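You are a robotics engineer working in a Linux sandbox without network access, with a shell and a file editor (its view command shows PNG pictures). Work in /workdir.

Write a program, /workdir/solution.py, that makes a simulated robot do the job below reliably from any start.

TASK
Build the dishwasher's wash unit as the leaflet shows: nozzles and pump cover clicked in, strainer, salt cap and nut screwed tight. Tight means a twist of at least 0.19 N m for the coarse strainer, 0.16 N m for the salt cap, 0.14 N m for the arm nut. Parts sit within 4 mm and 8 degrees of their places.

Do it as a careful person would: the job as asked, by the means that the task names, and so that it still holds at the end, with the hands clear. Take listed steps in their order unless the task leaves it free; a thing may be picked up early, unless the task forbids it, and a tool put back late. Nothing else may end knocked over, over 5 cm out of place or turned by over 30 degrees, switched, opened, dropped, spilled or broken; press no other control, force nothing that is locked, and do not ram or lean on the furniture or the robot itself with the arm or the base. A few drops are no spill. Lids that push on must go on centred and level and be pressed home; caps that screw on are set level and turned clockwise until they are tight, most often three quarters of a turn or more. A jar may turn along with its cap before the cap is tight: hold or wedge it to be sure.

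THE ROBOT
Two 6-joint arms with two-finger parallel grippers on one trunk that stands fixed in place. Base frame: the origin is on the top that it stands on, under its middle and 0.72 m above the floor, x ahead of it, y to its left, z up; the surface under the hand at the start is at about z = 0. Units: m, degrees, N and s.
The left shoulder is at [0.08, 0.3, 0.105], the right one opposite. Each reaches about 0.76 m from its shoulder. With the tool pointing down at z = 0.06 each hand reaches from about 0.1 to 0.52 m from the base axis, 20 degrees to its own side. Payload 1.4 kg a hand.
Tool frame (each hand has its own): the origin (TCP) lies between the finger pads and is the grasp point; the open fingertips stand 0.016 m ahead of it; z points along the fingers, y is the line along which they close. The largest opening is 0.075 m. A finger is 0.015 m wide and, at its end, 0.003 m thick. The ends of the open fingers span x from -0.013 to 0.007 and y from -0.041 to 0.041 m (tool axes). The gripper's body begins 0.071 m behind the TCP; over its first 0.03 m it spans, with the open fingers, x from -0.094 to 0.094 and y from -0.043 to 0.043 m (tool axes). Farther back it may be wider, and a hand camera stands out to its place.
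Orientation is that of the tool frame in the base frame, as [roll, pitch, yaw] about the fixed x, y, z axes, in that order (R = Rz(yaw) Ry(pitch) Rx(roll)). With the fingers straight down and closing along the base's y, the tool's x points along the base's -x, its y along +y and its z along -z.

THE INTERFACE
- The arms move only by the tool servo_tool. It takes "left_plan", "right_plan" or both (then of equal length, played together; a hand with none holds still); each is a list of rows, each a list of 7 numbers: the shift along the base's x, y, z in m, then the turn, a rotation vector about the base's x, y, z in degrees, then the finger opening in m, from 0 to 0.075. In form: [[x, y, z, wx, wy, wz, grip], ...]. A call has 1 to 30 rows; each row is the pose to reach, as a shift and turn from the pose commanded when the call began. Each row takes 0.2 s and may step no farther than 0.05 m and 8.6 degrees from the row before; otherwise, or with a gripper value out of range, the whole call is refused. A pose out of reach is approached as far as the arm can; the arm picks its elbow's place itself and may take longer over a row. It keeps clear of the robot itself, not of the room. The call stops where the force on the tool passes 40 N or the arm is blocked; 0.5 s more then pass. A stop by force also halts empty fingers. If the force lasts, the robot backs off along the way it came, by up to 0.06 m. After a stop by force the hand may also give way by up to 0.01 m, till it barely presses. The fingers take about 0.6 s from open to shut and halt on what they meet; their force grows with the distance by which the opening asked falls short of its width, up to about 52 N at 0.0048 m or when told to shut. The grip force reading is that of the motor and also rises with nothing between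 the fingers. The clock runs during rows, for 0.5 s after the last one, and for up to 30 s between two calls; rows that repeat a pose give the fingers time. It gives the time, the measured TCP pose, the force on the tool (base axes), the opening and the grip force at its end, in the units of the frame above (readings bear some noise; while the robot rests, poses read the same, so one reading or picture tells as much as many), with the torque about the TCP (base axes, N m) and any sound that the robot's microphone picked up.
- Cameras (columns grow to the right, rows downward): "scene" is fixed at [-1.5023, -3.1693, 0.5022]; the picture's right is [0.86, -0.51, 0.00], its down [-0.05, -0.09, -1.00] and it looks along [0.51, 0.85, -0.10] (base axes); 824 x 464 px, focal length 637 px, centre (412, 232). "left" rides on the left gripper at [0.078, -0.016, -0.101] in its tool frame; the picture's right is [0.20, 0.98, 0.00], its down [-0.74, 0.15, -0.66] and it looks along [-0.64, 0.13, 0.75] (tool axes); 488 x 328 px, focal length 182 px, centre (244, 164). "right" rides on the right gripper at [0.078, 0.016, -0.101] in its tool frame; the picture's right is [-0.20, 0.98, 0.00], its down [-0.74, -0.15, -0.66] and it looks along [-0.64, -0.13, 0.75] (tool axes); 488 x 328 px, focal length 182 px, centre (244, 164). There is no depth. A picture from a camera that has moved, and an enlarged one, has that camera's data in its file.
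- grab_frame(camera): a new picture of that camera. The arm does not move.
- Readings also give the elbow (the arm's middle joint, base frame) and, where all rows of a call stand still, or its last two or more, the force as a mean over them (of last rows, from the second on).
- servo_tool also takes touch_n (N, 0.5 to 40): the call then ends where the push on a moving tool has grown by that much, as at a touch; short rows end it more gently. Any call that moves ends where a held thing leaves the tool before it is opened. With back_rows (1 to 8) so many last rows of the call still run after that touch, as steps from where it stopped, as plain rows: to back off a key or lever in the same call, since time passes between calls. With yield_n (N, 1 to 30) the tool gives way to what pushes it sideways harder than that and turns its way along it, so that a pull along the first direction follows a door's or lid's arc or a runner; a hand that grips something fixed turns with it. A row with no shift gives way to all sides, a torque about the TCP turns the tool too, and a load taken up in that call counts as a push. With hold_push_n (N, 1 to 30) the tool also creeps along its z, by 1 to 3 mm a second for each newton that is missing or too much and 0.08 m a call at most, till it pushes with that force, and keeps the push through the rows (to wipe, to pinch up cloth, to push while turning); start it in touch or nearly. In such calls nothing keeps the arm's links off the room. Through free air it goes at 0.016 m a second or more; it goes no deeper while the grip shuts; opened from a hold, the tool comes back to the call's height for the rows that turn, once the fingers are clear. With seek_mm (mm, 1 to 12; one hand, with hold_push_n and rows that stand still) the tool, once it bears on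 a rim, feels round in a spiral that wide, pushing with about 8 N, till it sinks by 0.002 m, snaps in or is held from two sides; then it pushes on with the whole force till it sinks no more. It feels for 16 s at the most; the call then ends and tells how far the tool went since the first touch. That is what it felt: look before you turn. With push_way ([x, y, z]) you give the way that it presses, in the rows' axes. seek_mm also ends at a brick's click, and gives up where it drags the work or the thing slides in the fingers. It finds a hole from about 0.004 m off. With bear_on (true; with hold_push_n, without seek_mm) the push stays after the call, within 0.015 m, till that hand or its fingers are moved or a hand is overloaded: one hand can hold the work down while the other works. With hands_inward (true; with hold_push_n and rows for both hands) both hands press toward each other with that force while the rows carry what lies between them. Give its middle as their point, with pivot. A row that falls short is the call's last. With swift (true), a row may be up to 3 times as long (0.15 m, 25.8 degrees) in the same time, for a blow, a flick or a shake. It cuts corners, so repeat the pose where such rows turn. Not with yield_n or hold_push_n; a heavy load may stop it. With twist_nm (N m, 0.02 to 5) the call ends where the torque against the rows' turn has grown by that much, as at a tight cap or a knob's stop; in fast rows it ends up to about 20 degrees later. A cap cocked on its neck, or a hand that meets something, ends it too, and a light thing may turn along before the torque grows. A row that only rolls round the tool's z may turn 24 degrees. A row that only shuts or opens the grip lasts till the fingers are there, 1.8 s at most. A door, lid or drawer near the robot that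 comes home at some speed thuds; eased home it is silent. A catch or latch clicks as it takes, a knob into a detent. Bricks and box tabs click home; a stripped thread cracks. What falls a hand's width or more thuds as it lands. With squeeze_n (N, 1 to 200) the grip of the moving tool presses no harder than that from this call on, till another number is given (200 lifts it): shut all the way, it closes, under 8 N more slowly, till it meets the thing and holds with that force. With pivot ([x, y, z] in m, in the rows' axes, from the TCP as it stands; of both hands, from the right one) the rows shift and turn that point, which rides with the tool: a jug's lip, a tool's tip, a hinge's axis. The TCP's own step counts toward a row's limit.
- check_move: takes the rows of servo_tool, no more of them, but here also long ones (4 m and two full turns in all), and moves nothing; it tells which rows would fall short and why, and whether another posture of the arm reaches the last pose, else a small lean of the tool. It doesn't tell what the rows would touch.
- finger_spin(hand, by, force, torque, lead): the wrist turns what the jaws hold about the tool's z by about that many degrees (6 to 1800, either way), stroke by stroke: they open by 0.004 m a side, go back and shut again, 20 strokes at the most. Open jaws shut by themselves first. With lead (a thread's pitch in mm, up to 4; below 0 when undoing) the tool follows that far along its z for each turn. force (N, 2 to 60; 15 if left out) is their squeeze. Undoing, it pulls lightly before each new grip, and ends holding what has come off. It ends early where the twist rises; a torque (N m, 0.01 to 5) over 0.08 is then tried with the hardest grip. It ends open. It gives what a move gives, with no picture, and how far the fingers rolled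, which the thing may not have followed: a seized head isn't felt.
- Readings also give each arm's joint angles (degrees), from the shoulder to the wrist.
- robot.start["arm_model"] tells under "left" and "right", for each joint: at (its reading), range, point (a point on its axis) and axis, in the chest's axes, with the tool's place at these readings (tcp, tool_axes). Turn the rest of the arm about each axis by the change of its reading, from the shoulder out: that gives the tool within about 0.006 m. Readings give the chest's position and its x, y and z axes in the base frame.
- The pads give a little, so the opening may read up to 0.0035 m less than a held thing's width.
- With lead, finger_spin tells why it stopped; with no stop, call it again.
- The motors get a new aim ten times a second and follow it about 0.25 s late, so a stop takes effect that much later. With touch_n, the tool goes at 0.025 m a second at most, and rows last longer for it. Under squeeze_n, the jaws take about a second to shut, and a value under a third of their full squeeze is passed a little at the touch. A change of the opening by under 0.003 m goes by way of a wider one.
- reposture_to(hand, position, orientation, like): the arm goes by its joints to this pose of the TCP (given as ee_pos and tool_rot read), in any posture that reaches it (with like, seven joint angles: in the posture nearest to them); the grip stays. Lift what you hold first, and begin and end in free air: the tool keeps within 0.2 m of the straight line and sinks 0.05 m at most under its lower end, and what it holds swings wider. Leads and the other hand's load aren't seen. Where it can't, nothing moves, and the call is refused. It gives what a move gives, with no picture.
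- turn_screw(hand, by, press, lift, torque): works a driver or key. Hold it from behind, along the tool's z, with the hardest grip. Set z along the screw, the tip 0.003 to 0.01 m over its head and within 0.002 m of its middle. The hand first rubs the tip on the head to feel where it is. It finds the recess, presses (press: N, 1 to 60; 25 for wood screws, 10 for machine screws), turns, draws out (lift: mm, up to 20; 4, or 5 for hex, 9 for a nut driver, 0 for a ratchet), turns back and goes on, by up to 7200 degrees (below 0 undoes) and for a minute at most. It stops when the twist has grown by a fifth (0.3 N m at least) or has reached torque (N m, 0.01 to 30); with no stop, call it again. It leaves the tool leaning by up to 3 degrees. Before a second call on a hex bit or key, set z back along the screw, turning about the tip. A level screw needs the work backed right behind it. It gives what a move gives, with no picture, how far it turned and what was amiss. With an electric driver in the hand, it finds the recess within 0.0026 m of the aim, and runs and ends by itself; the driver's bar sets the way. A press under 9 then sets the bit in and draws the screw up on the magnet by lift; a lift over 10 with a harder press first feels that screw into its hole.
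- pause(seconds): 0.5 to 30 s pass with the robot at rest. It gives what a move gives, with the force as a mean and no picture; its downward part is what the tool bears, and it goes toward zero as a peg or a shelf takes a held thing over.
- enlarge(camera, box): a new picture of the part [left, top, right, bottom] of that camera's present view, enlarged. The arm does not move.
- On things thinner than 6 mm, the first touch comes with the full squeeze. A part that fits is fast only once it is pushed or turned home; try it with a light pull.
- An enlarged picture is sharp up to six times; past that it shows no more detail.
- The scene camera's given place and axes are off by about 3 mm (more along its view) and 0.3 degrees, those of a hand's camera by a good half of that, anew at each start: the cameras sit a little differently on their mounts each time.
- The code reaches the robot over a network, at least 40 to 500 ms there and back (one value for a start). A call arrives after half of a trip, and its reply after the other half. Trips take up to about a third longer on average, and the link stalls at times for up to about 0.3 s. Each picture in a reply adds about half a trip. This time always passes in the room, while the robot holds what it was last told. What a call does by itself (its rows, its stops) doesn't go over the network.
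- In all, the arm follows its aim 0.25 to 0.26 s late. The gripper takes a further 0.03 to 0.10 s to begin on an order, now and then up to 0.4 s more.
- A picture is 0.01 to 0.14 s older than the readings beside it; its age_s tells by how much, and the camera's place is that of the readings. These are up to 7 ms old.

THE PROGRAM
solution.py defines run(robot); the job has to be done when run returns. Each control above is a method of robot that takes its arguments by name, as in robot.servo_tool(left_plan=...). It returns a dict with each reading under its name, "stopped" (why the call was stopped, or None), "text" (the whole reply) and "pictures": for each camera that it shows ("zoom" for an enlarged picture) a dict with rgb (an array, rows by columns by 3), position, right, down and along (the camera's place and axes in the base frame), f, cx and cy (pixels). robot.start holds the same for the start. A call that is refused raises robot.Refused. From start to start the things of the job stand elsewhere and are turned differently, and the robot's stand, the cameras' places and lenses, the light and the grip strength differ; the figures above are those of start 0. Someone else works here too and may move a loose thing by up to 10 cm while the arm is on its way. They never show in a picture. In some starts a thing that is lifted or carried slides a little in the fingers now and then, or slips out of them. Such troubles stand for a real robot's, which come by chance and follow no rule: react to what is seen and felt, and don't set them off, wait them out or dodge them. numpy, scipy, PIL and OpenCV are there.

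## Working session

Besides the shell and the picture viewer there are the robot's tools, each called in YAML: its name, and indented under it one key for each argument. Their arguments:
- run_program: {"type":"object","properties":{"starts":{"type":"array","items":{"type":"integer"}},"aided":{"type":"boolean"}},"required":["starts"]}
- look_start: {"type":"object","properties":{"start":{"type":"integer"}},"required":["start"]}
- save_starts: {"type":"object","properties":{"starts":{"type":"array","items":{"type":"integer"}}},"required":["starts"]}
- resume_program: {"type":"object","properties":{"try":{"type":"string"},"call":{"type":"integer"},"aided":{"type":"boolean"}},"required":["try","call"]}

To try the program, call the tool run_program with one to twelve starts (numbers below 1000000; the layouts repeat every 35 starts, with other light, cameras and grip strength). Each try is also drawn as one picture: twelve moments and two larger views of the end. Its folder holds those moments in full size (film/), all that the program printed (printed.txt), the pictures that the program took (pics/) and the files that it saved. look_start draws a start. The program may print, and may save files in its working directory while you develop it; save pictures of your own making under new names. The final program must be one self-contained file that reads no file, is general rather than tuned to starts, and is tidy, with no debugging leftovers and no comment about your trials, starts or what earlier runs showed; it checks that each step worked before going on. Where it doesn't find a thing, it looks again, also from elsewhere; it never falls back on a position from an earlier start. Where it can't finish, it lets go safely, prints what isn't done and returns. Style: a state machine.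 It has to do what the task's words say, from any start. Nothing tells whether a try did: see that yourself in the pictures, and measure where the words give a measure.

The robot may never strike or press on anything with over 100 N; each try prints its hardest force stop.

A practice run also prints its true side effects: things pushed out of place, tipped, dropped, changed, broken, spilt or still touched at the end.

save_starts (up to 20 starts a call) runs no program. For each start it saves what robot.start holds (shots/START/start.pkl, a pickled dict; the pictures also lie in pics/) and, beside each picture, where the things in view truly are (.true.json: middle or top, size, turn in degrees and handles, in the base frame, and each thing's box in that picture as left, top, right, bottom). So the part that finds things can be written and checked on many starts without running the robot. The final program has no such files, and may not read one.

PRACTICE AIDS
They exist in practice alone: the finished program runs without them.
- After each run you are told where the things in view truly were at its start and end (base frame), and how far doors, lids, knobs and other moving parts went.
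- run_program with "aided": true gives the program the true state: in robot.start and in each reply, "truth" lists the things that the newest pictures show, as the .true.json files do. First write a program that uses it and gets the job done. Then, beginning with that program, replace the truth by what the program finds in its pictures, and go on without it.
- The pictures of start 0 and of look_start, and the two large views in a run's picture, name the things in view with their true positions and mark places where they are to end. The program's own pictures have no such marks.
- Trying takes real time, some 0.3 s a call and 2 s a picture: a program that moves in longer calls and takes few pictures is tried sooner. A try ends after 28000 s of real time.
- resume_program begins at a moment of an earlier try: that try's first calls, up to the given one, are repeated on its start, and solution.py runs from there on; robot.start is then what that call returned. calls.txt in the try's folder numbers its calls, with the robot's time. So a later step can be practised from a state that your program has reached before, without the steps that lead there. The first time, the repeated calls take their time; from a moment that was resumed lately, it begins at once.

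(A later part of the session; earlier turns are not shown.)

```bash
cd /workdir && cat src/a_base.py src/b_arm.py src/c_shapes.py
```

```text
"""Builds the dishwasher's wash unit.

Lengths are in millimetres and angles in degrees, except where the robot is called.
Poses are 4 x 4 matrices; a part's own z runs up its axis from its foot.
"""
from dataclasses import dataclass

import cv2
import numpy as np
from scipy.spatial import ConvexHull
from scipy.spatial.transform import Rotation

HANDS = ('left', 'right')
UP = np.array([0., 0., 1.])
RAD = np.pi / 180


# ---------------------------------------------------------------- geometry

def norm(v):
    return np.linalg.norm(v, axis=-1)


def unit(v):
    return v / np.maximum(norm(v), 1e-12)[..., None]


def angle(a, b):
    return np.arctan2(norm(np.cross(a, b)), (a * b).sum(-1)) / RAD


def bearing(v):
    return np.arctan2(v[..., 1], v[..., 0]) / RAD


def wrap(deg, period=360):
    return (deg + period / 2) % period - period / 2


def rot(axis, deg):
    c, s = np.cos(np.multiply(deg, RAD)), np.sin(np.multiply(deg, RAD))
    j, k = (axis + 1) % 3, (axis + 2) % 3
    R = np.zeros(np.shape(c) + (3, 3))
    R[..., axis, axis] = 1
    R[..., j, j] = R[..., k, k] = c
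    R[..., k, j], R[..., j, k] = s, -s
    return R


def turn(vector):
    return Rotation.from_rotvec(np.multiply(vector, RAD)).as_matrix()


def turn_of(R):
    return Rotation.from_matrix(R).as_rotvec() / RAD


def swing(a, b):
    """The least rotation that takes direction a to b."""
    return turn(unit(np.cross(a, b) + [1e-9, 0, 0]) * angle(a, b))


def pose(p=(0, 0, 0), R=np.eye(3)):
    T = np.zeros(np.broadcast_shapes(np.shape(p)[:-1], np.shape(R)[:-2]) + (4, 4))
    T[..., :3, :3], T[..., :3, 3], T[..., 3, 3] = R, p, 1
    return T


def inv(T):
    R = np.swapaxes(T[..., :3, :3], -1, -2)
    return pose(-(R @ T[..., :3, 3:])[..., 0], R)


def place(T, points):
    points = np.asarray(points, float)
    if points.ndim == 1:
        return T[..., :3, :3] @ points + T[..., :3, 3]
    return points @ np.swapaxes(T[..., :3, :3], -1, -2) + T[..., None, :3, 3]


def twist(d):
    return pose(d[..., :3], turn(d[..., 3:]))


def twist_of(T):
    return np.concatenate([T[..., :3, 3], turn_of(T[..., :3, :3])], -1)


def between(A, B, n):
    """n poses on the straight way from A (left out) to B."""
    t = np.arange(1, n + 1)[:, None] / n
    R = turn(t * turn_of(B[:3, :3] @ A[:3, :3].T)) @ A[:3, :3]
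    return pose(A[:3, 3] + t * (B[:3, 3] - A[:3, 3]), R)


def about(point, R):
    """The motion that turns by R about a point."""
    return pose(point - R @ point, R)


# ---------------------------------------------------------------- arm kinematics

BASE = {'left': np.array([60., 300., 0.]), 'right': np.array([60., -300., 0.])}
MOUNT = {'left': pose([78, -16, -100.3], turn([-34.35, -27.95, 74.70])),
         'right': pose([78, 16, -100.3], turn([-29.52, -36.24, 96.83]))}
DOWN = np.diag([-1., 1., -1.])
JOINT_LOW = np.array([-140, -88, 2, -88, -88, -118])
JOINT_HIGH = np.array([140, 118, 175, 88, 88, 118])
SHOULDER, UPPER_ARM = np.array([20., 0, 105]), np.array([0., 0, 264])
FOREARM, WRIST, GRIPPER = np.array([245., 0, 60]), np.array([74., 0, 0]), np.array([44., 0, 166.4])


def chain(q):
    """Joint points, the wrist link's axes and the tool pose, from the arm's own base."""
    waist, fore = rot(2, q[..., 0]), q[..., 1] + q[..., 2] - 90
    link = waist @ rot(1, fore + q[..., 3])
    steps = [waist @ SHOULDER, waist @ rot(1, q[..., 1]) @ UPPER_ARM, waist @ rot(1, fore) @ FOREARM, link @ WRIST]
    points = np.cumsum(np.stack(steps, -2), -2)
    R = link @ rot(2, q[..., 4]) @ rot(0, q[..., 5]) @ rot(1, 90)
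    return points, link, pose(points[..., 3, :] + R @ GRIPPER, R)


def solve(T):
    """Joint angles for a tool pose given from the arm's own base; NaN where out of reach."""
    R = T[..., :3, :3]
    wrist = T[..., :3, 3] - R @ GRIPPER
    waist = bearing(wrist)
    L = rot(2, -waist) @ R
    pitch = np.arctan2(-L[..., 2, 2], L[..., 0, 2])
    side = np.arcsin(np.clip(L[..., 1, 2], -1, 1)) / RAD
    r = norm(wrist[..., :2]) - SHOULDER[0] - WRIST[0] * np.cos(pitch)
    z = wrist[..., 2] - SHOULDER[2] + WRIST[0] * np.sin(pitch)
    a, b, d = norm(UPPER_ARM), norm(FOREARM), np.hypot(r, z)
    with np.errstate(invalid='ignore'):
        upper = 90 - (np.arctan2(z, r) + np.arccos((a * a + d * d - b * b) / (2 * a * d))) / RAD
        elbow = 180 - (np.arccos((a * a + b * b - d * d) / (2 * a * b)) - np.arctan2(FOREARM[2], FOREARM[0])) / RAD
    M = np.swapaxes(rot(1, pitch / RAD) @ rot(2, side), -1, -2) @ L
    roll = np.arctan2(M[..., 1, 0], -M[..., 2, 0]) / RAD
    return np.stack([waist, upper, elbow, pitch / RAD - upper - elbow + 90, side, roll], -1)


def slack(q):
    """Degrees left to the nearest joint limit."""
    return np.nan_to_num(np.minimum(q - JOINT_LOW, JOINT_HIGH - q).min(-1), nan=-99)


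def weight_torques(q):
    points, link, T = chain(q)
    hand = points[..., 3:, :] + 60 * T[..., None, :3, 2]
    middles = np.concatenate([(points[..., :-1, :] + points[..., 1:, :]) / 2, hand], -2)
    weights = 9.81e-3 * np.array([1.4, 1., .5, .9])
    torques = np.zeros(q.shape)
    for j in range(4):
        lever = weights[j:] @ (middles[..., j:, :] - points[..., j:j + 1, :])
        axis = link[..., :, 2 if j == 3 else 1]
        torques[..., j + 1] = lever[..., 0] * axis[..., 1] - lever[..., 1] * axis[..., 0]
    return torques


def aimed(hand, point, lean=0., yaw=0.):
    """Tool pose at a point: fingers down, leaning away from the arm's base."""
    return pose(point, rot(2, bearing(point - BASE[hand])) @ rot(1, -lean) @ rot(2, yaw) @ DOWN)


class Calibration:
    """Kalman filter over the sump plate's place and over what parts each arm from its readings:
    joint offsets, flex under weight, joint gains, the stand and the camera's mount."""
    MEAN = np.r_[[0] * 6, 0, .1, .1, .35, .4, 0, [0] * 18]
    SPREAD = np.r_[.7, 1, 1.7, 2.3, 1.7, 1.5, 0, .05, .1, .25, .4, 0, [1] * 6,
                   7, 4, 2, .5, .8, .1, 1.2, 1.2, 1.2, .12, .12, .12]
    OWN = {'left': slice(0, 30), 'right': slice(30, 60)}

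    def __init__(self):
        self.x = np.r_[self.MEAN, self.MEAN, 0, 0, 0]
        self.P = np.diag(np.r_[self.SPREAD, self.SPREAD, 1, 1, 1] ** 2)

    def own(self, hand, x):
        return (self.x if x is None else x)[..., self.OWN[hand]]

    def joint_error(self, hand, q, x=None):
        y = self.own(hand, x)
        return y[..., :6] + y[..., 6:12] * weight_torques(q) + y[..., 12:18] * (q - [0, 10, 80, 70, 0, 0]) / 100

    def stand(self, hand, x=None):
        return pose(BASE[hand]) @ twist(self.own(hand, x)[..., 18:24])

    def tool(self, hand, q, x=None):
        """Where the tool truly is when the joints read q."""
        return self.stand(hand, x) @ chain(q + self.joint_error(hand, q, x))[2]

    def mount(self, hand, x=None):
        return MOUNT[hand] @ twist(self.own(hand, x)[..., 24:])

    def camera(self, hand, q, x=None):
        return self.tool(hand, q, x) @ self.mount(hand, x)

    def joints(self, hand, T):
        """What the joints read when the tool truly is at T."""
        q = true = solve(inv(self.stand(hand)) @ T)
        for _ in range(2):
            q = true - self.joint_error(hand, q)
        return q

    def plate(self, x=None):
        x = self.x if x is None else x
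        return pose(x[..., 60:] * [1, 1, 0], rot(2, x[..., 62]))

    def put_plate(self, T, spread):
        self.x[60:] = T[0, 3], T[1, 3], bearing(T[:, 0])
        self.P[60:], self.P[:, 60:] = 0, 0
        self.P[60:, 60:] = np.diag(np.square(spread))

    def linear(self, f):
        values = f(self.x + 1e-4 * np.eye(64, 63))
        return values[-1], (values[:-1] - values[-1]).T / 1e-4

    def spread(self, hand, q, T=None):
        """Covariance of the twist, about itself, by which a thing at T (or the plate) may seem off."""
        def view(x):
            return inv(self.camera(hand, q, x)) @ (self.plate(x) if T is None else T)
        J = self.linear(lambda x: twist_of(inv(view(self.x)) @ view(x)))[1]
        return J @ self.P @ J.T

    def update(self, miss, noise):
        x0 = self.x
        for _ in range(2):
            r, J = self.linear(miss)
            K = self.P @ J.T @ np.linalg.inv(J @ self.P @ J.T + np.diag(np.square(noise)))
            self.x = x0 - K @ (r + J @ (x0 - self.x))
        self.P = self.P - K @ J @ self.P

    def saw_plate(self, hand, q, seen):
        """Takes in the plate's pose as seen from a hand's camera."""
        self.update(lambda x: twist_of(inv(self.plate(x)) @ self.camera(hand, q, x) @ seen), [.7] * 3 + [.17] * 3)


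# ---------------------------------------------------------------- shapes and their edges

class Lathe:
    """A turned shape; its profile runs anticlockwise round the material in the (radius, z) plane."""

    def __init__(self, profile, at=(0, 0), count=40, smooth=()):
        self.profile, self.at = np.array(profile, float), np.array([*at, 0.])
        a = np.arange(count) * 2 * np.pi / count
        self.ring = np.c_[np.cos(a), np.sin(a), 0 * a]
        rings = [r * self.ring + z * UP for i, (r, z) in enumerate(self.profile) if r > 0 and i not in smooth]
        self.points, self.tangents = np.vstack(rings), np.tile(np.cross(UP, self.ring), (len(rings), 1))
        self.faces = [(*p, *q) for p, q in zip(self.profile, self.profile[1:])]

    def edges(self, eye):
        e = eye - self.at
        points, tangents = [self.points], [self.tangents]
        for r0, z0, r1, z1 in self.faces:
            if z1 - z0 < 2.5:
                continue
            slope = (r1 - r0) / (z1 - z0)
            half = np.arccos(np.clip((r0 + slope * (e[2] - z0)) / max(norm(e[:2]), 1e-6), -1, 1))
            n = int(np.clip((z1 - z0) / 2, 3, 25))
            t = (np.arange(n)[:, None] + .5) / n
            for b in np.arctan2(e[1], e[0]) + np.array([half, -half]):
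                out = np.array([np.cos(b), np.sin(b), 0])
                points.append((r0 + t * (r1 - r0) + .02) * out + (z0 + t * (z1 - z0)) * UP)
                tangents.append(np.tile(unit(slope * out + UP), (n, 1)))
        return np.vstack(points) + self.at, np.vstack(tangents)

    def hides(self, points, eye):
        Q, D, far = points - self.at, unit(eye - points), norm(eye - points)
        hit = np.zeros(len(points), bool)
        with np.errstate(all='ignore'):
            for r0, z0, r1, z1 in self.faces:
                if z0 == z1:
                    t = (z0 - Q[:, 2]) / D[:, 2]
                    r = norm(Q[:, :2] + t[:, None] * D[:, :2])
                    hit |= (t > .2) & (t < far) & ((r - r0) * (r - r1) < 0)
                    continue
                slope = (r1 - r0) / (z1 - z0)
                r = r0 + slope * (Q[:, 2] - z0)
                a = D[:, 0] ** 2 + D[:, 1] ** 2 - (slope * D[:, 2]) ** 2
                b = Q[:, 0] * D[:, 0] + Q[:, 1] * D[:, 1] - r * slope * D[:, 2]
                root = np.sqrt(b * b - a * (Q[:, 0] ** 2 + Q[:, 1] ** 2 - r * r))
                for t in (-b - root) / a, (-b + root) / a:
                    z = Q[:, 2] + t * D[:, 2]
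                    hit |= (t > .2) & (t < far) & ((z - z0) * (z - z1) < 0)
        return hit

    def solids(self):
        """Convex pieces, as points, that together fill its outline."""
        return [np.vstack([r0 * self.ring + z0 * UP, r1 * self.ring + z1 * UP]) + self.at
                for r0, z0, r1, z1 in self.faces if z1 > z0]


class Slab:
    """A convex outline, anticlockwise, between two heights; holes may be seen into as deep as `skin`."""

    def __init__(self, corners, low, high, levels=None, step=6., skin=0.):
        corners = np.array(corners, float)
        sides = np.roll(corners, -1, 0) - corners
        out = unit(np.c_[sides[:, 1], -sides[:, 0]])
        self.normals = np.vstack([np.c_[out, 0 * out[:, 0]], UP, -UP])
        self.offsets = np.r_[(out * corners).sum(1), high, -low]
        counts = np.maximum(1, norm(sides) // step).astype(int)
        rim = np.vstack([c + np.outer((np.arange(n) + .5) / n, s) for c, s, n in zip(corners, sides, counts)])
        levels = levels or (low, high)
        self.points = np.vstack([np.c_[rim, np.full(len(rim), z)] for z in levels])
        self.tangents = np.tile(np.c_[np.repeat(unit(sides), counts, 0), np.zeros(len(rim))], (len(levels), 1))
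        self.corners = np.array([(*c, z) for c in corners for z in (low, high)])
        self.solid_below = high - skin

    def edges(self, eye):
        return self.points, self.tangents

    def hides(self, points, eye):
        rate, room = (eye - points) @ self.normals.T, self.offsets - .01 - points @ self.normals.T
        with np.errstate(all='ignore'):
            t = room / rate
        crossed = np.where(rate < 0, t, 0).max(1).clip(0) < np.where(rate >= 0, t, 1).min(1).clip(None, 1)
        return crossed & ((points[:, 2] < self.solid_below) | (points[:, 2] > self.offsets[-2]))

    def solids(self):
        return [self.corners]


def box(a, b, x=0, y=0):
    return [(x + a, y + b), (x - a, y + b), (x - a, y - b), (x + a, y - b)]


def rounded(a, b, r):
    return [np.array(c) + r * np.array([np.cos(t), np.sin(t)])
            for k, c in enumerate(box(a - r, b - r)) for t in np.pi / 2 * (k + np.linspace(0, 1, 5))]


def tube(outer, inner, height, chamfer):
    return [Lathe([(inner, 0), (outer, 0), (outer, height), (inner + chamfer, height), (inner, height - chamfer),
                   (inner, 0)], smooth=(5,))]


def bore(x, y, radius, top, depth, count):
    return Lathe([(radius + 1, top), (radius, top - 1), (radius, top - depth)], (x, y), count, smooth=(0, 2))


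def nozzle(dot):
    return [Lathe([(0, 0), (3.2, 0), (3.8, .8), (3.8, 7.4), (7.5, 7.4), (7.5, 18.6), (5, 22), (dot, 22), (0, 22)],
                  count=30, smooth=(2,))]


def blocks(T, rows):
    """Obstacles that stand on the table, each from (x, y, half length, half width, rounding, low, high)."""
    rows = np.array(rows, float)
    xy = place(T, rows[:, :3] * [1, 1, 0])[:, :2]
    return np.c_[xy, np.full(len(rows), bearing(T[:, 0])), rows[:, 2:5], rows[:, 5:] + T[2, 3]]


def prisms(rows):
    """Obstacles as convex pieces."""
    return [place(pose([x, y, 0], rot(2, yaw)), [(*c, z) for c in rounded(a + r, b + r, r) for z in (low, high)])
            for x, y, yaw, a, b, r, low, high in rows]


# ---------------------------------------------------------------- the kit

DECK = 22.4
FILTER, PUMP, VALVE, SALT, SPINDLE = (-82, -40), (-75, 48), (75, 48), (82, -40), (0, 0)
PLATE = [Slab(rounded(134.7, 87.7, 25), 0, 20, levels=[20]),
         Slab(rounded(130.8, 84.2, 22.7), 20, DECK, levels=[DECK]),
         Lathe([(31.6, DECK), (31.6, 33), (29.6, 33), (28.4, 31.8), (28.4, DECK)], FILTER, 56, smooth=(2,)),
         Lathe([(23.8, DECK), (23.8, 32.6), (20.5, 32.6), (20.5, DECK)], PUMP, 44),
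         Lathe([(2.45, DECK), (2.45, 36), (0, 37)], PUMP, 8, smooth=(1,)),
         Lathe([(12, DECK), (12, 35.1), (5.5, 35.1), (4.3, 33.9), (4.3, DECK)], VALVE, 24, smooth=(2,)),
         Lathe([(22, DECK), (22, 35.6), (17, 35.6), (17, DECK)], SALT, 40),
         Lathe([(7.9, DECK), (7.9, 121.3), (6.2, 123), (0, 123)], count=16)]
PLATE_BLOCKS = [(0, 0, 110, 63, 25, 0, DECK), (*FILTER, 0, 0, 31.6, 0, 33), (*PUMP, 0, 0, 23.8, 0, 35),
                (*VALVE, 0, 0, 12, 0, 35), (*SALT, 0, 0, 22, 0, 35.6), (*SPINDLE, 0, 0, 8, 0, 123)]
ARM_REST_BLOCKS = [(0, 0, 63, 30, 0, 0, 12)]
LEAFLET_BLOCKS = [(96, 0, 88 - .36 * z, 212, 0, 0, z + 45) for z in range(0, 250, 45)]  # from the middle of its foot
NOZZLE_BOARD_BLOCKS = [(0, 0, 95, 125, 0, 0, 8), (0, 20, 75, 12, 0, 0, 16), (0, -65, 80, 42, 0, 0, 20)]
SUMP_BOARD_BLOCKS = [(0, 0, 105, 125, 0, 0, 8), (72, -88, 16, 16, 0, 0, 24)]
ARM_OUTLINE = [(180, 8), (172, 14.3), (30, 24), (-30, 24), (-172, 14.3), (-180, 8)]
ARM_OUTLINE += [(-x, -y) for x, y in ARM_OUTLINE]
SPRAY_HOLES, DRIVE_HOLES = (48, -48, 86, -86, 124, -124), (162, -162)


@dataclass(eq=False)
class Kind:
    name: str
    colour: str
    height: float
    radius: float
    shapes: list
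    width: float        # between the pads
    grip_at: float      # height of the grasp on the axis
    depth: float        # of the grasp from the fingertips
    seat: tuple         # on the plate; None for the wash arm's holes
    mouth: float        # height of its foot when it meets its seat
    home: float         # height of its foot when it is home
    drop: float = 0.    # how far over home it is let go
    clicks: bool = False
    torque: float = 0.  # least twist that counts as tight, N m
    pitch: float = 0.
    turns: float = 0.   # from the start of its thread till it is tight
    low_grip: float = None  # height of a grasp from its foot's side
    two_ended: bool = False

    @property
    def middle(self):
        return UP * self.height / 2

    @property
    def size(self):
        return max(self.height, 2 * self.radius)

    @property
    def gape(self):
        """How far the fingers open for it."""
        return min(self.width + 16, 75)

    def rise(self, axis):
        """Half its height when its axis points this way."""
        return abs(axis[2]) * self.height / 2 + norm(axis[:2]) * self.radius


SLEEVE = Kind('mesh sleeve', 'mesh', 39.9, 27.6,
              [Lathe([(24.2, 0), (27.5, 0), (27.5, 5.8), (27.6, 33.5), (27.6, 39.9), (25.2, 39.9), (24.2, 38.9),
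                      (24.2, 0)], count=60, smooth=(7,))], 55, 30, 10, FILTER, 33, DECK, two_ended=True)
IMPELLER = Kind('pump impeller', 'yellow', 27, 17,
                [Lathe([(0, 0), (17, 0), (17, 3), (0, 3)]),
                 Lathe([(6.5, 11), (6.5, 26), (5.5, 27), (0, 27)], smooth=(0,))], 13, 22, 7, PUMP, 37, DECK)
CHECK_VALVE = Kind('check valve', 'red', 29, 12,
                   [Lathe([(0, 0), (3, 0), (3.9, 1), (3.9, 12), (12, 12), (12, 15.1), (6, 15.1), (6, 28.3), (5.2, 29),
                           (0, 29)], smooth=(2, 8))], 12, 25, 6, VALVE, 35.1, 23.8)
SALT_CAP = Kind('salt cap', 'green', 21, 26,
                [Lathe([(0, 17), (22.5, 17), (22.5, 0), (25.85, 0), (26, 19), (24, 21), (0, 21)], count=60, smooth=(1,))],
                52, 13, 8, SALT, 35.6, 25.5, torque=.16, pitch=4, turns=1.1, low_grip=8)
STRAINER = Kind('coarse strainer', 'black', 58.6, 29,
                [Lathe([(0, 0), (22.3, 0), (23.6, 1.5), (23.6, 39), (29, 39), (29, 43), (0, 43)], count=60,
                       smooth=(2,))], 58, 41, 6, FILTER, 62.2, 24.2, torque=.19, pitch=4, turns=.9)
COVER = Kind('pump cover', 'white', 34, 27,
             [Lathe([(0, 30), (24.2, 30), (24.2, 0), (27, 0), (27, 31), (24.5, 34), (0, 34)], count=60, smooth=(1,))],
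             54, 22, 10, PUMP, 32.6, DECK, clicks=True, low_grip=12)
PILLAR = Kind('arm pillar', 'jet', 62.3, 13.9, tube(13.9, 8.4, 62.3, 1),
              27.5, 48, 10, SPINDLE, 123, DECK, two_ended=True)
RING = Kind('bearing ring', 'white', 8, 17, tube(17, 8.5, 8, 1), 33.5, 4.5, 5, SPINDLE, 123, 84.4, two_ended=True)
WASH_ARM = Kind('wash arm', 'grey', 14, 24,
                [Slab(ARM_OUTLINE, 0, 14, skin=1.5), bore(0, 0, 8.3, 14, 14, 32)]
                + [bore(x, 0, 4.1, 14, 14, 16) for x in SPRAY_HOLES + DRIVE_HOLES], 48, 7, 7, SPINDLE, 123, 92.3)
WASHER = Kind('thrust washer', 'yellow', 3.4, 16, tube(16, 8.5, 3.4, .8),
              31.5, 1.7, 4, SPINDLE, 123, 106.3, drop=5, two_ended=True)
NUT = Kind('arm nut', 'black', 21.6, 17,
           [Lathe([(0, 14), (8.3, 14), (8.3, 0), (17, 0), (17, 14.5), (15.8, 18.6), (7.3, 21.5), (0, 21.6)],
                  smooth=(1, 6))],
           34, 11, 7, SPINDLE, 123, 110.6, torque=.14, pitch=2, turns=6.1, low_grip=7)
SPRAY = Kind('spray nozzle', 'blue', 22, 7.5, nozzle(1.6), 15, 16.5, 5, None, 106.3, 98.9, clicks=True, low_grip=12)
DRIVE = Kind('drive nozzle', 'orange', 22, 7.5, nozzle(2.7), 15, 16.5, 5, None, 106.3, 98.9, clicks=True, low_grip=12)
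HOLES = {SPRAY: SPRAY_HOLES, DRIVE: DRIVE_HOLES}
LEAFLET = [SLEEVE, IMPELLER, CHECK_VALVE, SALT_CAP, STRAINER, COVER, PILLAR, RING, WASH_ARM, WASHER, NUT,
           *[SPRAY] * 6, *[DRIVE] * 2]
SMALL_KINDS = [kind for kind in dict.fromkeys(LEAFLET) if kind is not WASH_ARM]


@dataclass(eq=False)
class Part:
    kind: Kind
    pose: np.ndarray
    trust: float = 1.
    eye: np.ndarray = None  # from where it was seen

    @property
    def middle(self):
        return place(self.pose, self.kind.middle)

    def pieces(self):
        return pieces(self.kind.shapes, self.pose)

    def overlaps(self, other):
        return norm(self.middle - other.middle) < .8 * (self.kind.radius + other.kind.radius)

    def blocks(self):
        kind, T = self.kind, self.pose
        if kind is WASH_ARM:
            return blocks(T, [(0, 0, 60, 24, 0, 0, 14), (0, 0, 165, 3, 15, 0, 14)])
        axis = T[:3, 2]
        rise = kind.rise(axis)
        length = max(0, norm(axis[:2]) * kind.height / 2 - (1 - abs(axis[2])) * kind.radius / 2)
        return blocks(pose(self.middle, rot(2, bearing(axis))), [(0, 0, length, 0, kind.radius, -rise, rise)])
```

```bash
cd /workdir && cat src/d_vision.py src/e_plan.py src/f_hand.py
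```

```text
# ---------------------------------------------------------------- fitting shapes to pictures

FRAME, FOCAL = np.array([488, 328]), 182.


def hand_pieces(opening):
    """Convex pieces of the hand that its own camera sees."""
    knee = [(9.5, 0, -15), (9.5, 6.5, -15), (-30, 0, -15), (-30, 6.5, -15)]
    finger = [np.array([(7.5, 0, 16), (7.5, 2.2, 16), (-2.5, 0, 16), (-2.5, 2.2, 16)] + knee),
              np.array(knee + [(11, 24, -55), (11, 24, -71), (10, 4.5, -71), (-62, 3, -71), (-62, 24, -71)])]
    body = np.array([(x, y, z) for x in (-60, 9) for y in (-50, 50) for z in (-64, -95)])
    return [(piece + [0, opening / 2, 0]) * [1, side, 1] for side in (1, -1) for piece in finger] + [body]


class Picture:
    """A hand camera's picture, with the pixels that neither the hand nor other known things cover."""

    def __init__(self, data, hand, opening, calibration):
        self.rgb, self.f, self.centre = data['rgb'], data['f'], np.array([data['cx'], data['cy']]) - .5
        self.hand, self.calibration = hand, calibration
        axes = Rotation.from_matrix(np.c_[data['right'], data['down'], data['along']]).as_matrix()
        self.q = solve(pose(1e3 * np.array(data['position']) - BASE[hand], axes) @ inv(MOUNT[hand]))
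        self.smooth = cv2.GaussianBlur(self.rgb.astype(np.float32), (0, 0), .6)
        self.free, self.directions = np.ones(self.rgb.shape[:2], bool), None
        self.relocate()
        self.cover([place(self.tool, piece) for piece in hand_pieces(opening)], 1 + 2.5 * self.f / FOCAL)

    def relocate(self):
        self.tool = self.calibration.tool(self.hand, self.q)
        self.pose = self.tool @ self.calibration.mount(self.hand)

    def project(self, Q):
        return self.centre + self.f * Q[..., :2] / np.maximum(Q[..., 2:], 1)

    def pixel(self, points):
        return self.project(place(inv(self.pose), points))

    def ray(self, pixels):
        flat = (np.asarray(pixels, float) - self.centre) / self.f
        return unit(np.concatenate([flat, np.ones_like(flat[..., :1])], -1)) @ self.pose[:3, :3].T

    def at_height(self, pixels, z):
        ray = self.ray(pixels)
        return self.pose[:3, 3] + ray * (z - self.pose[2, 3]) / np.minimum(ray[..., 2:], -1e-3)

    def silhouette(self, pieces, canvas=None, corner=0, scale=1):
        """The pixels that convex pieces fill; on a canvas of its own, from a corner on and scaled."""
        mask, view = np.zeros(canvas or self.free.shape, np.uint8), inv(self.pose)
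        for points in pieces:
            Q = place(view, points)
            if Q[:, 2].max() > 10:
                corners = np.round(((self.project(Q) - corner) * scale).clip(-2e4, 2e4) * 16).astype(np.int32)
                cv2.fillConvexPoly(mask, cv2.convexHull(corners), 1, 8, 4)
        return mask

    def cover(self, pieces, margin=3):
        self.free = self.free & (cv2.distanceTransform(1 - self.silhouette(pieces), cv2.DIST_L2, 3) > margin)
        self.directions = None

    def shows(self, Q, border=3):
        u = self.project(Q)
        shown = (Q[:, 2] > 20) & (u > border).all(1) & (u < np.array(self.free.shape[::-1]) - border - 1).all(1)
        shown[shown] = self.free[u[shown, 1].astype(int), u[shown, 0].astype(int)]
        return shown

    def field(self, blur):
        """Edge directions as doubled angles, blurred."""
        if self.directions is None:
            gx, gy = cv2.Sobel(self.smooth, -1, 1, 0) / 8, cv2.Sobel(self.smooth, -1, 0, 1) / 8
            xx, xy, yy = (gx * gx).sum(2), (gx * gy).sum(2), (gy * gy).sum(2)
            self.directions = np.dstack([xx - yy, 2 * xy]) * np.float32(self.free / (xx + yy + 60))[..., None]
        return cv2.GaussianBlur(self.directions, (0, 0), blur)

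    def edges(self, shapes, T):
        """A thing's edge points in view: in its frame, in the camera's, and their normals in the picture."""
        view = inv(self.pose) @ T
        eye = inv(view)[:3, 3]
        points, tangents = (np.vstack(a) for a in zip(*(shape.edges(eye) for shape in shapes)))
        shown = self.shows(place(view, points))
        for shape in shapes:
            shown[shown] = ~shape.hides(points[shown], eye)
        Q, t = place(view, points[shown]), tangents[shown] @ view[:3, :3].T
        along = unit(t[:, :2] * Q[:, 2:] - Q[:, :2] * t[:, 2:])
        return points[shown], Q, np.c_[-along[:, 1], along[:, 0]]

    def match(self, Q, normals, reach):
        """Offset to the likeliest edge along each normal, and the trust in it."""
        steps = np.arange(-reach - 2, reach + 3)
        line = self.project(Q)[:, None] + steps[:, None] * normals[:, None]
        across = (normals[:, ::-1] * [1, -1])[:, None]
        colours = sum(cv2.remap(self.smooth, (line + k * across).astype(np.float32), None, cv2.INTER_CUBIC,
                                borderMode=cv2.BORDER_REPLICATE) for k in (-1, 0, 1)) / 3
        slope = norm(colours[:, 2:] - colours[:, :-2]) / 2
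        mid, steps = slope[:, 1:-1], steps[2:-2]
        peaks = (mid >= slope[:, :-2]) & (mid >= slope[:, 2:])
        score = peaks * mid / (mid + 4) * np.exp(-(steps / reach) ** 2)
        i, j = np.arange(len(Q)), score.argmax(1)
        a, b, c = slope[i, j], slope[i, j + 1], slope[i, j + 2]
        offsets = (steps[j] + .5 * (a - c) / np.minimum(a - 2 * b + c, -1e-6)).clip(-reach, reach)
        return offsets, np.where(score[i, j] > 0, b * b / (b * b + 25), 0)


def pieces(shapes, T):
    return [place(T, solid) for shape in shapes for solid in shape.solids()]


def spread(sigmas, centre=(0, 0, 0)):
    """Covariance of a twist, from its spreads about a centre."""
    A = np.eye(6)
    A[:3, 3:] = np.cross(centre, np.eye(3)).T * RAD
    return A @ np.diag(np.square(sigmas)) @ A.T


def search(picture, shapes, T, covariance, draws=900):
    """Coarse pose: draws poses round T and narrows in on those whose edges lie on the picture's."""
    points, Q, normals = picture.edges(shapes, T)
    if len(points) < 12:
        return T
    rng = np.random.default_rng(0)
    keep = rng.permutation(len(points))[:200]
    points, (nx, ny) = np.float32(np.c_[points[keep], np.ones(len(keep))].T), normals[keep].T
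    doubled = np.float32(np.c_[nx * nx - ny * ny, 2 * nx * ny]).ravel() / len(keep)
    lens = np.c_[picture.f * np.eye(3, 2), [*picture.centre, 1]] @ (inv(picture.pose) @ T)[:3]
    root = np.linalg.cholesky(covariance + 1e-9 * np.eye(6))

    def pixels(z):
        x, y, depth = np.float32(lens @ twist(z @ root.T)).swapaxes(0, 1).copy() @ points
        return x / depth.clip(1), y / depth.clip(1)

    z = rng.normal(size=(3 * draws, 6))
    scatter = np.std(pixels(z[:50]), axis=1).mean()
    for blur in np.geomspace(np.clip(scatter / 4, 1.5, 8), 1.2, 5).round(1):
        score = cv2.remap(picture.field(blur), *pixels(z), cv2.INTER_LINEAR).reshape(len(z), -1) @ doubled
        best = z[np.argsort(.003 * (z * z).sum(1) - score)[:40]]
        z = best[rng.integers(0, 40, draws)]
        z = z + .6 * rng.multivariate_normal(np.zeros(6), np.cov(best.T) + 1e-4 * np.eye(6), draws)
        z[0] = best[0]
    return T @ twist(best[0] @ root.T)


def fit(pictures, shapes, guess, covariance, coarse=True, reaches=(5, 4, 3, 2, 2)):
    """The pose that lays a thing's edges on the pictures', and the share of its edges that are found."""
    T = search(pictures[0], shapes, guess, covariance) if coarse else guess
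    stiffness = np.linalg.inv(covariance + 1e-8 * np.eye(6))
    for reach in reaches:
        rows = []
        for picture in pictures:
            points, Q, normals = picture.edges(shapes, T)
            if len(points):
                g = np.c_[normals, -(normals * Q[:, :2]).sum(1) / Q[:, 2]] * picture.f / Q[:, 2:]
                g = g @ picture.pose[:3, :3].T @ T[:3, :3]
                rows.append((np.c_[g, np.cross(points, g) * RAD], *picture.match(Q, normals, reach)))
        if sum(len(row[1]) for row in rows) < 12:
            return T, 0.
        J, offsets, trust = (np.concatenate(a) for a in zip(*rows))
        moved, step = twist_of(inv(guess) @ T), np.zeros(6)
        for _ in range(4):
            w = trust / (1 + ((offsets - J @ step) / (.3 * reach)) ** 2)
            step = np.linalg.solve(J.T @ (J * w[:, None]) + stiffness, J.T @ (w * offsets) - stiffness @ moved)
        T = T @ twist(step)
    for picture in pictures: picture.__dict__.setdefault('drawn', []).append(picture.project(picture.edges(shapes, T)[1]))  #dbg
    return T, (trust * (abs(offsets - J @ step) < 1)).mean()


# ---------------------------------------------------------------- room to move

FULL_OPENING = 75.
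ROBOT_BLOCKS = [(0, 0, 0, 0, 56, 0, 85), (-15, 0, 0, 0, 30, 0, 700)]
ROBOT_BLOCKS += [(x, y, *row) for x, y, _ in BASE.values()
                 for row in ((42, 106, 0, 0, 36), (0, 0, 68, 62, 122), (0, 0, 50, 0, 165))]
UNFIT = 1e3


def hand_balls(hand, opening):
    """The hand as balls in the tool's frame: x, y, z, radius and the clearance wanted."""
    balls = []
    for z in 16, 11, 4, -5, -15, -25, -35, -45, -53:
        back = np.interp(z, [-51, -45, -33, 16], [-94, -72, -52, -2.5])
        thickness = np.interp(z, [-55, -15, 16], [24, 6.5, 2.5])
        wanted = np.interp(z, [-45, -10, 16], [12, 6, 3.5])
        balls += [(x, side * (opening / 2 + y), z, 0, wanted) for side in (1, -1)
                  for x in np.linspace(back, 7.5, int((7.5 - back) / 13) + 2) for y in (0, thickness)]
    balls += [(x, y, -75, 11, 12) for x in np.linspace(-88, -1, 7) for y in np.linspace(-39, 39, 6)]
    balls += [(-44, 0, z, 32, 14) for z in (-105, -135, -165)]
    y = MOUNT[hand][1, 3]
    balls += [(85, y, -109, 19, 14)] + [(x, y * x / 85, -117, 10, 14) for x in np.linspace(-10, 65, 6)]
    return np.array(balls)


def load_balls(kind, held):
    """A held part as balls in the tool's frame."""
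    if kind is WASH_ARM:
        points, radius = [(x, y, 7) for x in np.linspace(-173, 173, 25) for y in (-11, 11) if abs(x) > 40], 7
    else:
        radius = min(kind.radius, kind.height / 2, 8)
        ring = rot(2, np.arange(0, 360, 36.)) @ [kind.radius - radius, 0, 0]
        points = np.vstack([ring + UP * z for z in (radius, kind.height - radius)])
    return np.c_[place(held, points), np.tile([radius, 10], (len(points), 1))]


def sideways(points, rows):
    """From points (..., 3) to the obstacles' outlines, below zero inside; the obstacles make the last axis."""
    points, rows = points[..., None].astype(np.float32), rows.astype(np.float32).T
    x, y, c, s = points[..., 0, :] - rows[0], points[..., 1, :] - rows[1], np.cos(rows[2] * RAD), np.sin(rows[2] * RAD)
    u, v = abs(c * x + s * y) - rows[3], abs(c * y - s * x) - rows[4]
    return np.hypot(u.clip(0), v.clip(0)) + np.maximum(u, v).clip(None, 0) - rows[5]


def distances(points, rows):
    side, z = sideways(points, rows), points[..., 2:]
    height = np.float32(np.maximum(z - rows[:, 7], np.where(rows[:, 6] > 30, rows[:, 6], -99) - z))
    return np.hypot(side.clip(0), height.clip(0)) + np.maximum(side, height).clip(None, 0)


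def from_segment(points, a, b):
    way = (b - a)[..., None, :]
    off = points - a[..., None, :]
    return norm(off - ((off * way).sum(-1) / (way * way).sum(-1)).clip(0, 1)[..., None] * way)


def tightness(clear, wanted):
    """Cost of a clearance: nothing beyond twice what is wanted, steep past the touch."""
    share = clear / wanted
    return .1 * (2 - share).clip(0) + wanted * (1 - share).clip(0) ** 2 + 4 * (-clear).clip(0)


class Room:
    """The obstacles as now known. Past the patch of table that the kit covers, nothing is known."""

    def __init__(self, calibration, obstacles, patch, setbacks=()):
        self.calibration, self.obstacles, self.setbacks = calibration, obstacles, setbacks
        self.fence = ConvexHull(patch).equations

    def outside(self, points):
        return (points[..., :2] @ self.fence[:, :2].T + self.fence[:, 2]).max(-1)

    def cost(self, hand, poses, balls, limit=UNFIT):
        """How bad each tool pose is, by joint limits, clearances and reaching into the unknown."""
        shape, poses = poses.shape[:-2], poses.reshape(-1, 4, 4)
        q = self.calibration.joints(hand, poses)
        free = slack(q)
        costs = np.where(free > 1, 3 * (1 - free / 12).clip(0) ** 2 + .3 * (1 - free / 40).clip(0), UNFIT)
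        fit = np.flatnonzero(costs < limit)
        for k in np.array_split(fit, len(fit) // 100 + 1) if len(fit) else ():
            costs[k] += self.crowding(hand, poses[k], q[k], balls)
        for T in self.setbacks:
            costs += 5 * np.exp(-(norm(poses[:, :3, 3] - T[:3, 3]) / 50) ** 2
                                - ((poses - T)[:, :3, :3] ** 2).sum((1, 2)) / .2)
        return costs.clip(None, UNFIT).reshape(shape)

    def crowding(self, hand, poses, q, balls):
        joints, link, _ = chain(q + self.calibration.joint_error(hand, q))
        joints = place(self.calibration.stand(hand), joints)
        shoulder, elbow, wrist, roll = np.moveaxis(joints, 1, 0)
        points = place(poses, balls[:, :3])
        cost = tightness(from_segment(points, shoulder, elbow) - balls[:, 3] - 44, 14).max(1)
        arm = np.stack([wrist, roll, roll + 72 * link[:, :, 2], (elbow + 3 * wrist) / 4], 1)
        points = np.concatenate([points, arm], 1)
        radii, wanted = np.r_[balls[:, 3], [36] * 4], np.r_[balls[:, 4], [20] * 4]
        cost += tightness(points[..., 2] - radii, wanted).max(1)
        reach = norm(points[..., :2] - poses[:, None, :2, 3]).max() + 30
        near = self.obstacles[sideways(poses[:, :3, 3], self.obstacles).min(0) < reach + 30]
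        low = points[..., 2].min(0) - radii < near[:, 7, None] + 2 * wanted
        for row, k in zip(near, low):
            if k.any():
                cost += tightness(distances(points[:, k], row[None])[..., 0] - radii[k], wanted[k]).max(1)
        height = points[..., 2] - radii
        beyond = self.outside(points) + radii - np.interp(height, [0, 125, 170, 300], [25, 30, 80, 130])
        return cost + (beyond.max(1).clip(0) / 25) ** 2


# ---------------------------------------------------------------- the hands

CLEAR_SIGHT = unit(np.array([0, -.49, 1]))  # in the camera's frame, away from the fingers
SAFE_HEIGHT = 165.


class Trouble(Exception):
    """A step did not go as meant."""


class Link:
    """The robot and its newest readings."""

    def __init__(self, robot):
        self.robot, self.readings = robot, robot.start
        self.calls, self.pictures, self.truth = 0, [], {}  #dbg

    def call(self, name, **arguments):
        try:
            reply = getattr(self.robot, name)(**arguments)
        except self.robot.Refused as refusal:
            raise Trouble(f'{name} was refused: {refusal}')
        if 'left_ee_pos' in reply:
            self.readings = reply
        watch(self, name, arguments, reply)  #dbg
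        return reply


class Hand:
    def __init__(self, name, link, calibration):
        self.name, self.link, self.calibration = name, link, calibration
        self.jaws = FULL_OPENING
        self.load, self.held = None, None
        self.wood, self.strain = USUAL_WOOD, np.zeros(6)
        self.setbacks = []  # tool poses at which something went wrong

    def reading(self, what):
        return self.link.readings[f'{self.name}_{what}']

    @property
    def read_pose(self):
        R = Rotation.from_euler('xyz', self.reading('tool_rot'), degrees=True).as_matrix()
        return pose(1e3 * np.array(self.reading('ee_pos')), R)

    @property
    def q(self):
        return solve(pose(-BASE[self.name]) @ self.read_pose)

    @property
    def tool(self):
        return self.calibration.tool(self.name, self.q)

    @property
    def opening(self):
        return 1e3 * self.reading('opening')

    def balls(self, opening=None):
        if self.load is None:
            return hand_balls(self.name, self.opening if opening is None else opening)
        return np.vstack([hand_balls(self.name, self.load.kind.width), load_balls(self.load.kind, self.held)])

    def as_read(self, poses):
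        q = self.calibration.joints(self.name, np.array(poses))
        if np.isnan(q).any():
            raise Trouble('a pose is out of reach')
        return pose(BASE[self.name]) @ chain(q)[2]

    def rows(self, poses, origin):
        shifts, turns = (poses[:, :3, 3] - origin[:3, 3]) / 1e3, turn_of(poses[:, :3, :3] @ origin[:3, :3].T)
        return {self.name + '_plan': np.c_[shifts, turns, np.full(len(poses), self.jaws / 1e3)].tolist()}

    def follow(self, poses, step=46., swing=8.2, hold=0, **options):
        """Runs through tool poses in rows no longer than step and swing."""
        origin = self.read_pose
        path = [origin]
        for T in self.as_read(poses):
            last = path[-1]
            count = max(norm(T[:3, 3] - last[:3, 3]) / step, norm(turn_of(T[:3, :3] @ last[:3, :3].T)) / swing)
            path += list(between(last, T, max(1, int(np.ceil(count)))))
        path = np.array(path[1:] + path[-1:] * hold)
        while True:
            reply = self.link.call('servo_tool', **self.rows(path[:30], origin), **options)
            if reply['stopped'] or len(path) <= 30:
                return reply
            origin, path = path[29], path[30:]

    def shift(self, way, **options):
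        return self.follow([pose(way) @ self.tool], **options)

    def settle(self, T, within=.7, tries=3):
        """Nudges the tool till it stands over T."""
        for _ in range(tries):
            if norm((T - self.tool)[:2, 3]) > within or abs((T - self.tool)[2, 3]) > 2 * within:
                self.follow([T])

    def set_jaws(self, opening, hold=0, **options):
        self.jaws = min(opening, FULL_OPENING)
        return self.follow([self.tool], hold=hold, **options)

    def allowed(self, poses):
        """Whether the robot would let the arm take these poses."""
        reply = self.link.call('check_move', **self.rows(self.as_read(poses), self.read_pose))
        return 'fall short' not in reply['text']

    def snap(self, point=None, size=None):
        """A picture; with a point, an enlarged one that spans `size` round it."""
        if point is None:
            reply = self.link.call('grab_frame', camera=self.name)
        else:
            Q = place(inv(self.calibration.camera(self.name, self.q)), point)
            depth = max(Q[2], 1)
            span = np.clip(size * FOCAL * norm(Q) / depth ** 2, 55, FRAME[1]) * FRAME / FRAME[1]
            corner = np.clip(FRAME / 2 + FOCAL * Q[:2] / depth - span / 2, 0, FRAME - span)
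            reply = self.link.call('enlarge', camera=self.name, box=np.r_[corner, corner + span].astype(int).tolist())
        picture = Picture(next(iter(reply['pictures'].values())), self.name, self.opening, self.calibration)
        if point is None:
            self.wood = wood_shade(picture, self.wood)
        picture.wood = self.wood
        keep(self.link, picture)  #dbg
        return picture

    def lookout(self, inward, radius, z):
        """The steepest tool pose at a place given by the arm's swing toward the other arm, radius and height."""
        point = BASE[self.name] + rot(2, -inward if self.name == 'left' else inward) @ [radius, 0, z]
        poses = aimed(self.name, point, np.arange(4, 60, 2.))
        return poses[np.argmax(slack(self.calibration.joints(self.name, poses)) > 4)]

    def watching(self, point, distance, elevation, yaw):
        """A tool pose, over everything on the table, that shows a point well; None if there is none."""
        R = rot(2, yaw) @ aimed(self.name, point, np.arange(-30, 80, 2.))[:, :3, :3]
        sight = R @ MOUNT[self.name][:3, :3] @ CLEAR_SIGHT
        poses = pose(point - distance * sight - R @ MOUNT[self.name][:3, 3], R)
        fit = (slack(self.calibration.joints(self.name, poses)) > 3) & (poses[:, 2, 3] > SAFE_HEIGHT)
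        fit &= norm((poses[:, :3, 3] - BASE[self.name])[:, :2]) > 150
        return poses[fit][abs(angle(-sight[fit], UP) + elevation - 90).argmin()] if fit.any() else None

    def raised(self, T, z, radius=0):
        """T taken up to a height and out to a radius, leaning outward as far as the reach needs."""
        offset = (T[:3, 3] - BASE[self.name]) * [1, 1, 0]
        way = unit(offset) * max(0, radius - norm(offset)) + UP * max(0, z - T[2, 3])
        leans = np.arange(0, 60, 3.)[:, None] * np.cross(unit(offset), UP)
        poses = pose(T[:3, 3] + way, turn(leans) @ T[:3, :3])
        free = slack(self.calibration.joints(self.name, poses))
        return poses[np.argmax(free >= 3)] if way.any() and free.max() >= 3 else T

    def sweep(self, A, B):
        """Poses from A to B with all joints turning evenly, about a row apart."""
        qa, qb = self.calibration.joints(self.name, np.array([A, B]))
        if np.isnan(qa + qb).any():
            raise Trouble('a pose is out of reach')
        fine = self.calibration.tool(self.name, np.linspace(qa, qb, 80))
        steps = twist_of(inv(fine[:-1]) @ fine[1:])
        rows = np.r_[0, np.cumsum(np.maximum(norm(steps[:, :3]) / 42, norm(steps[:, 3:]) / 7.6))]
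        t = np.interp(np.linspace(0, rows[-1], int(rows[-1]) + 2)[1:], rows, np.linspace(0, 1, 80))
        return self.calibration.tool(self.name, qa + t[:, None] * (qb - qa))

    def route(self, goal, room, opening=None):
        """The best way to a pose: up, across and down again."""
        start, balls = self.tool, self.balls(opening)
        wide, options = balls + [0, 0, 0, 10, 0], []
        heights = [0] + [z for z in range(70, 260, 30) if z > min(start[2, 3], goal[2, 3])]
        close = min(norm((T[:3, 3] - BASE[self.name])[:2]) for T in (start, goal)) < 220
        for z, radius in [(z, radius) for z in heights for radius in (0, 180, 250)[:1 + 2 * close]]:
            A, B = self.raised(start, z, radius), self.raised(goal, z, radius)
            across = self.sweep(A, B)
            dense = np.concatenate([between(P, Q, 3) for P, Q in zip([A, *across], across)])
            ends = np.concatenate([between(start, A, 8), between(B, goal, 8)])
            away = np.minimum(norm(dense[:, :3, 3] - start[:3, 3]), norm(dense[:, :3, 3] - goal[:3, 3])) > 25
            cost = room.cost(self.name, np.concatenate([ends, dense[~away]]), balls).max()
            cost += room.cost(self.name, dense[away], wide).max(initial=0) + z / 250
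            options.append((cost, ([] if A is start else [A]) + list(across) + ([] if B is goal else [goal])))
        return min(options, key=lambda option: option[0])

    def travel(self, goal, room, opening=None):
        cost, path = self.route(goal, room, opening)
        if cost > 6: log('travel', self.name, 'cost %.1f' % cost, 'top %.0f' % max(T[2, 3] for T in path))  #dbg
        if opening is not None:
            self.jaws = opening
        reply = self.follow(path, hold=1)
        if reply['stopped']:
            raise Trouble(f"the {self.name} hand was stopped: {reply['stopped']}")
```

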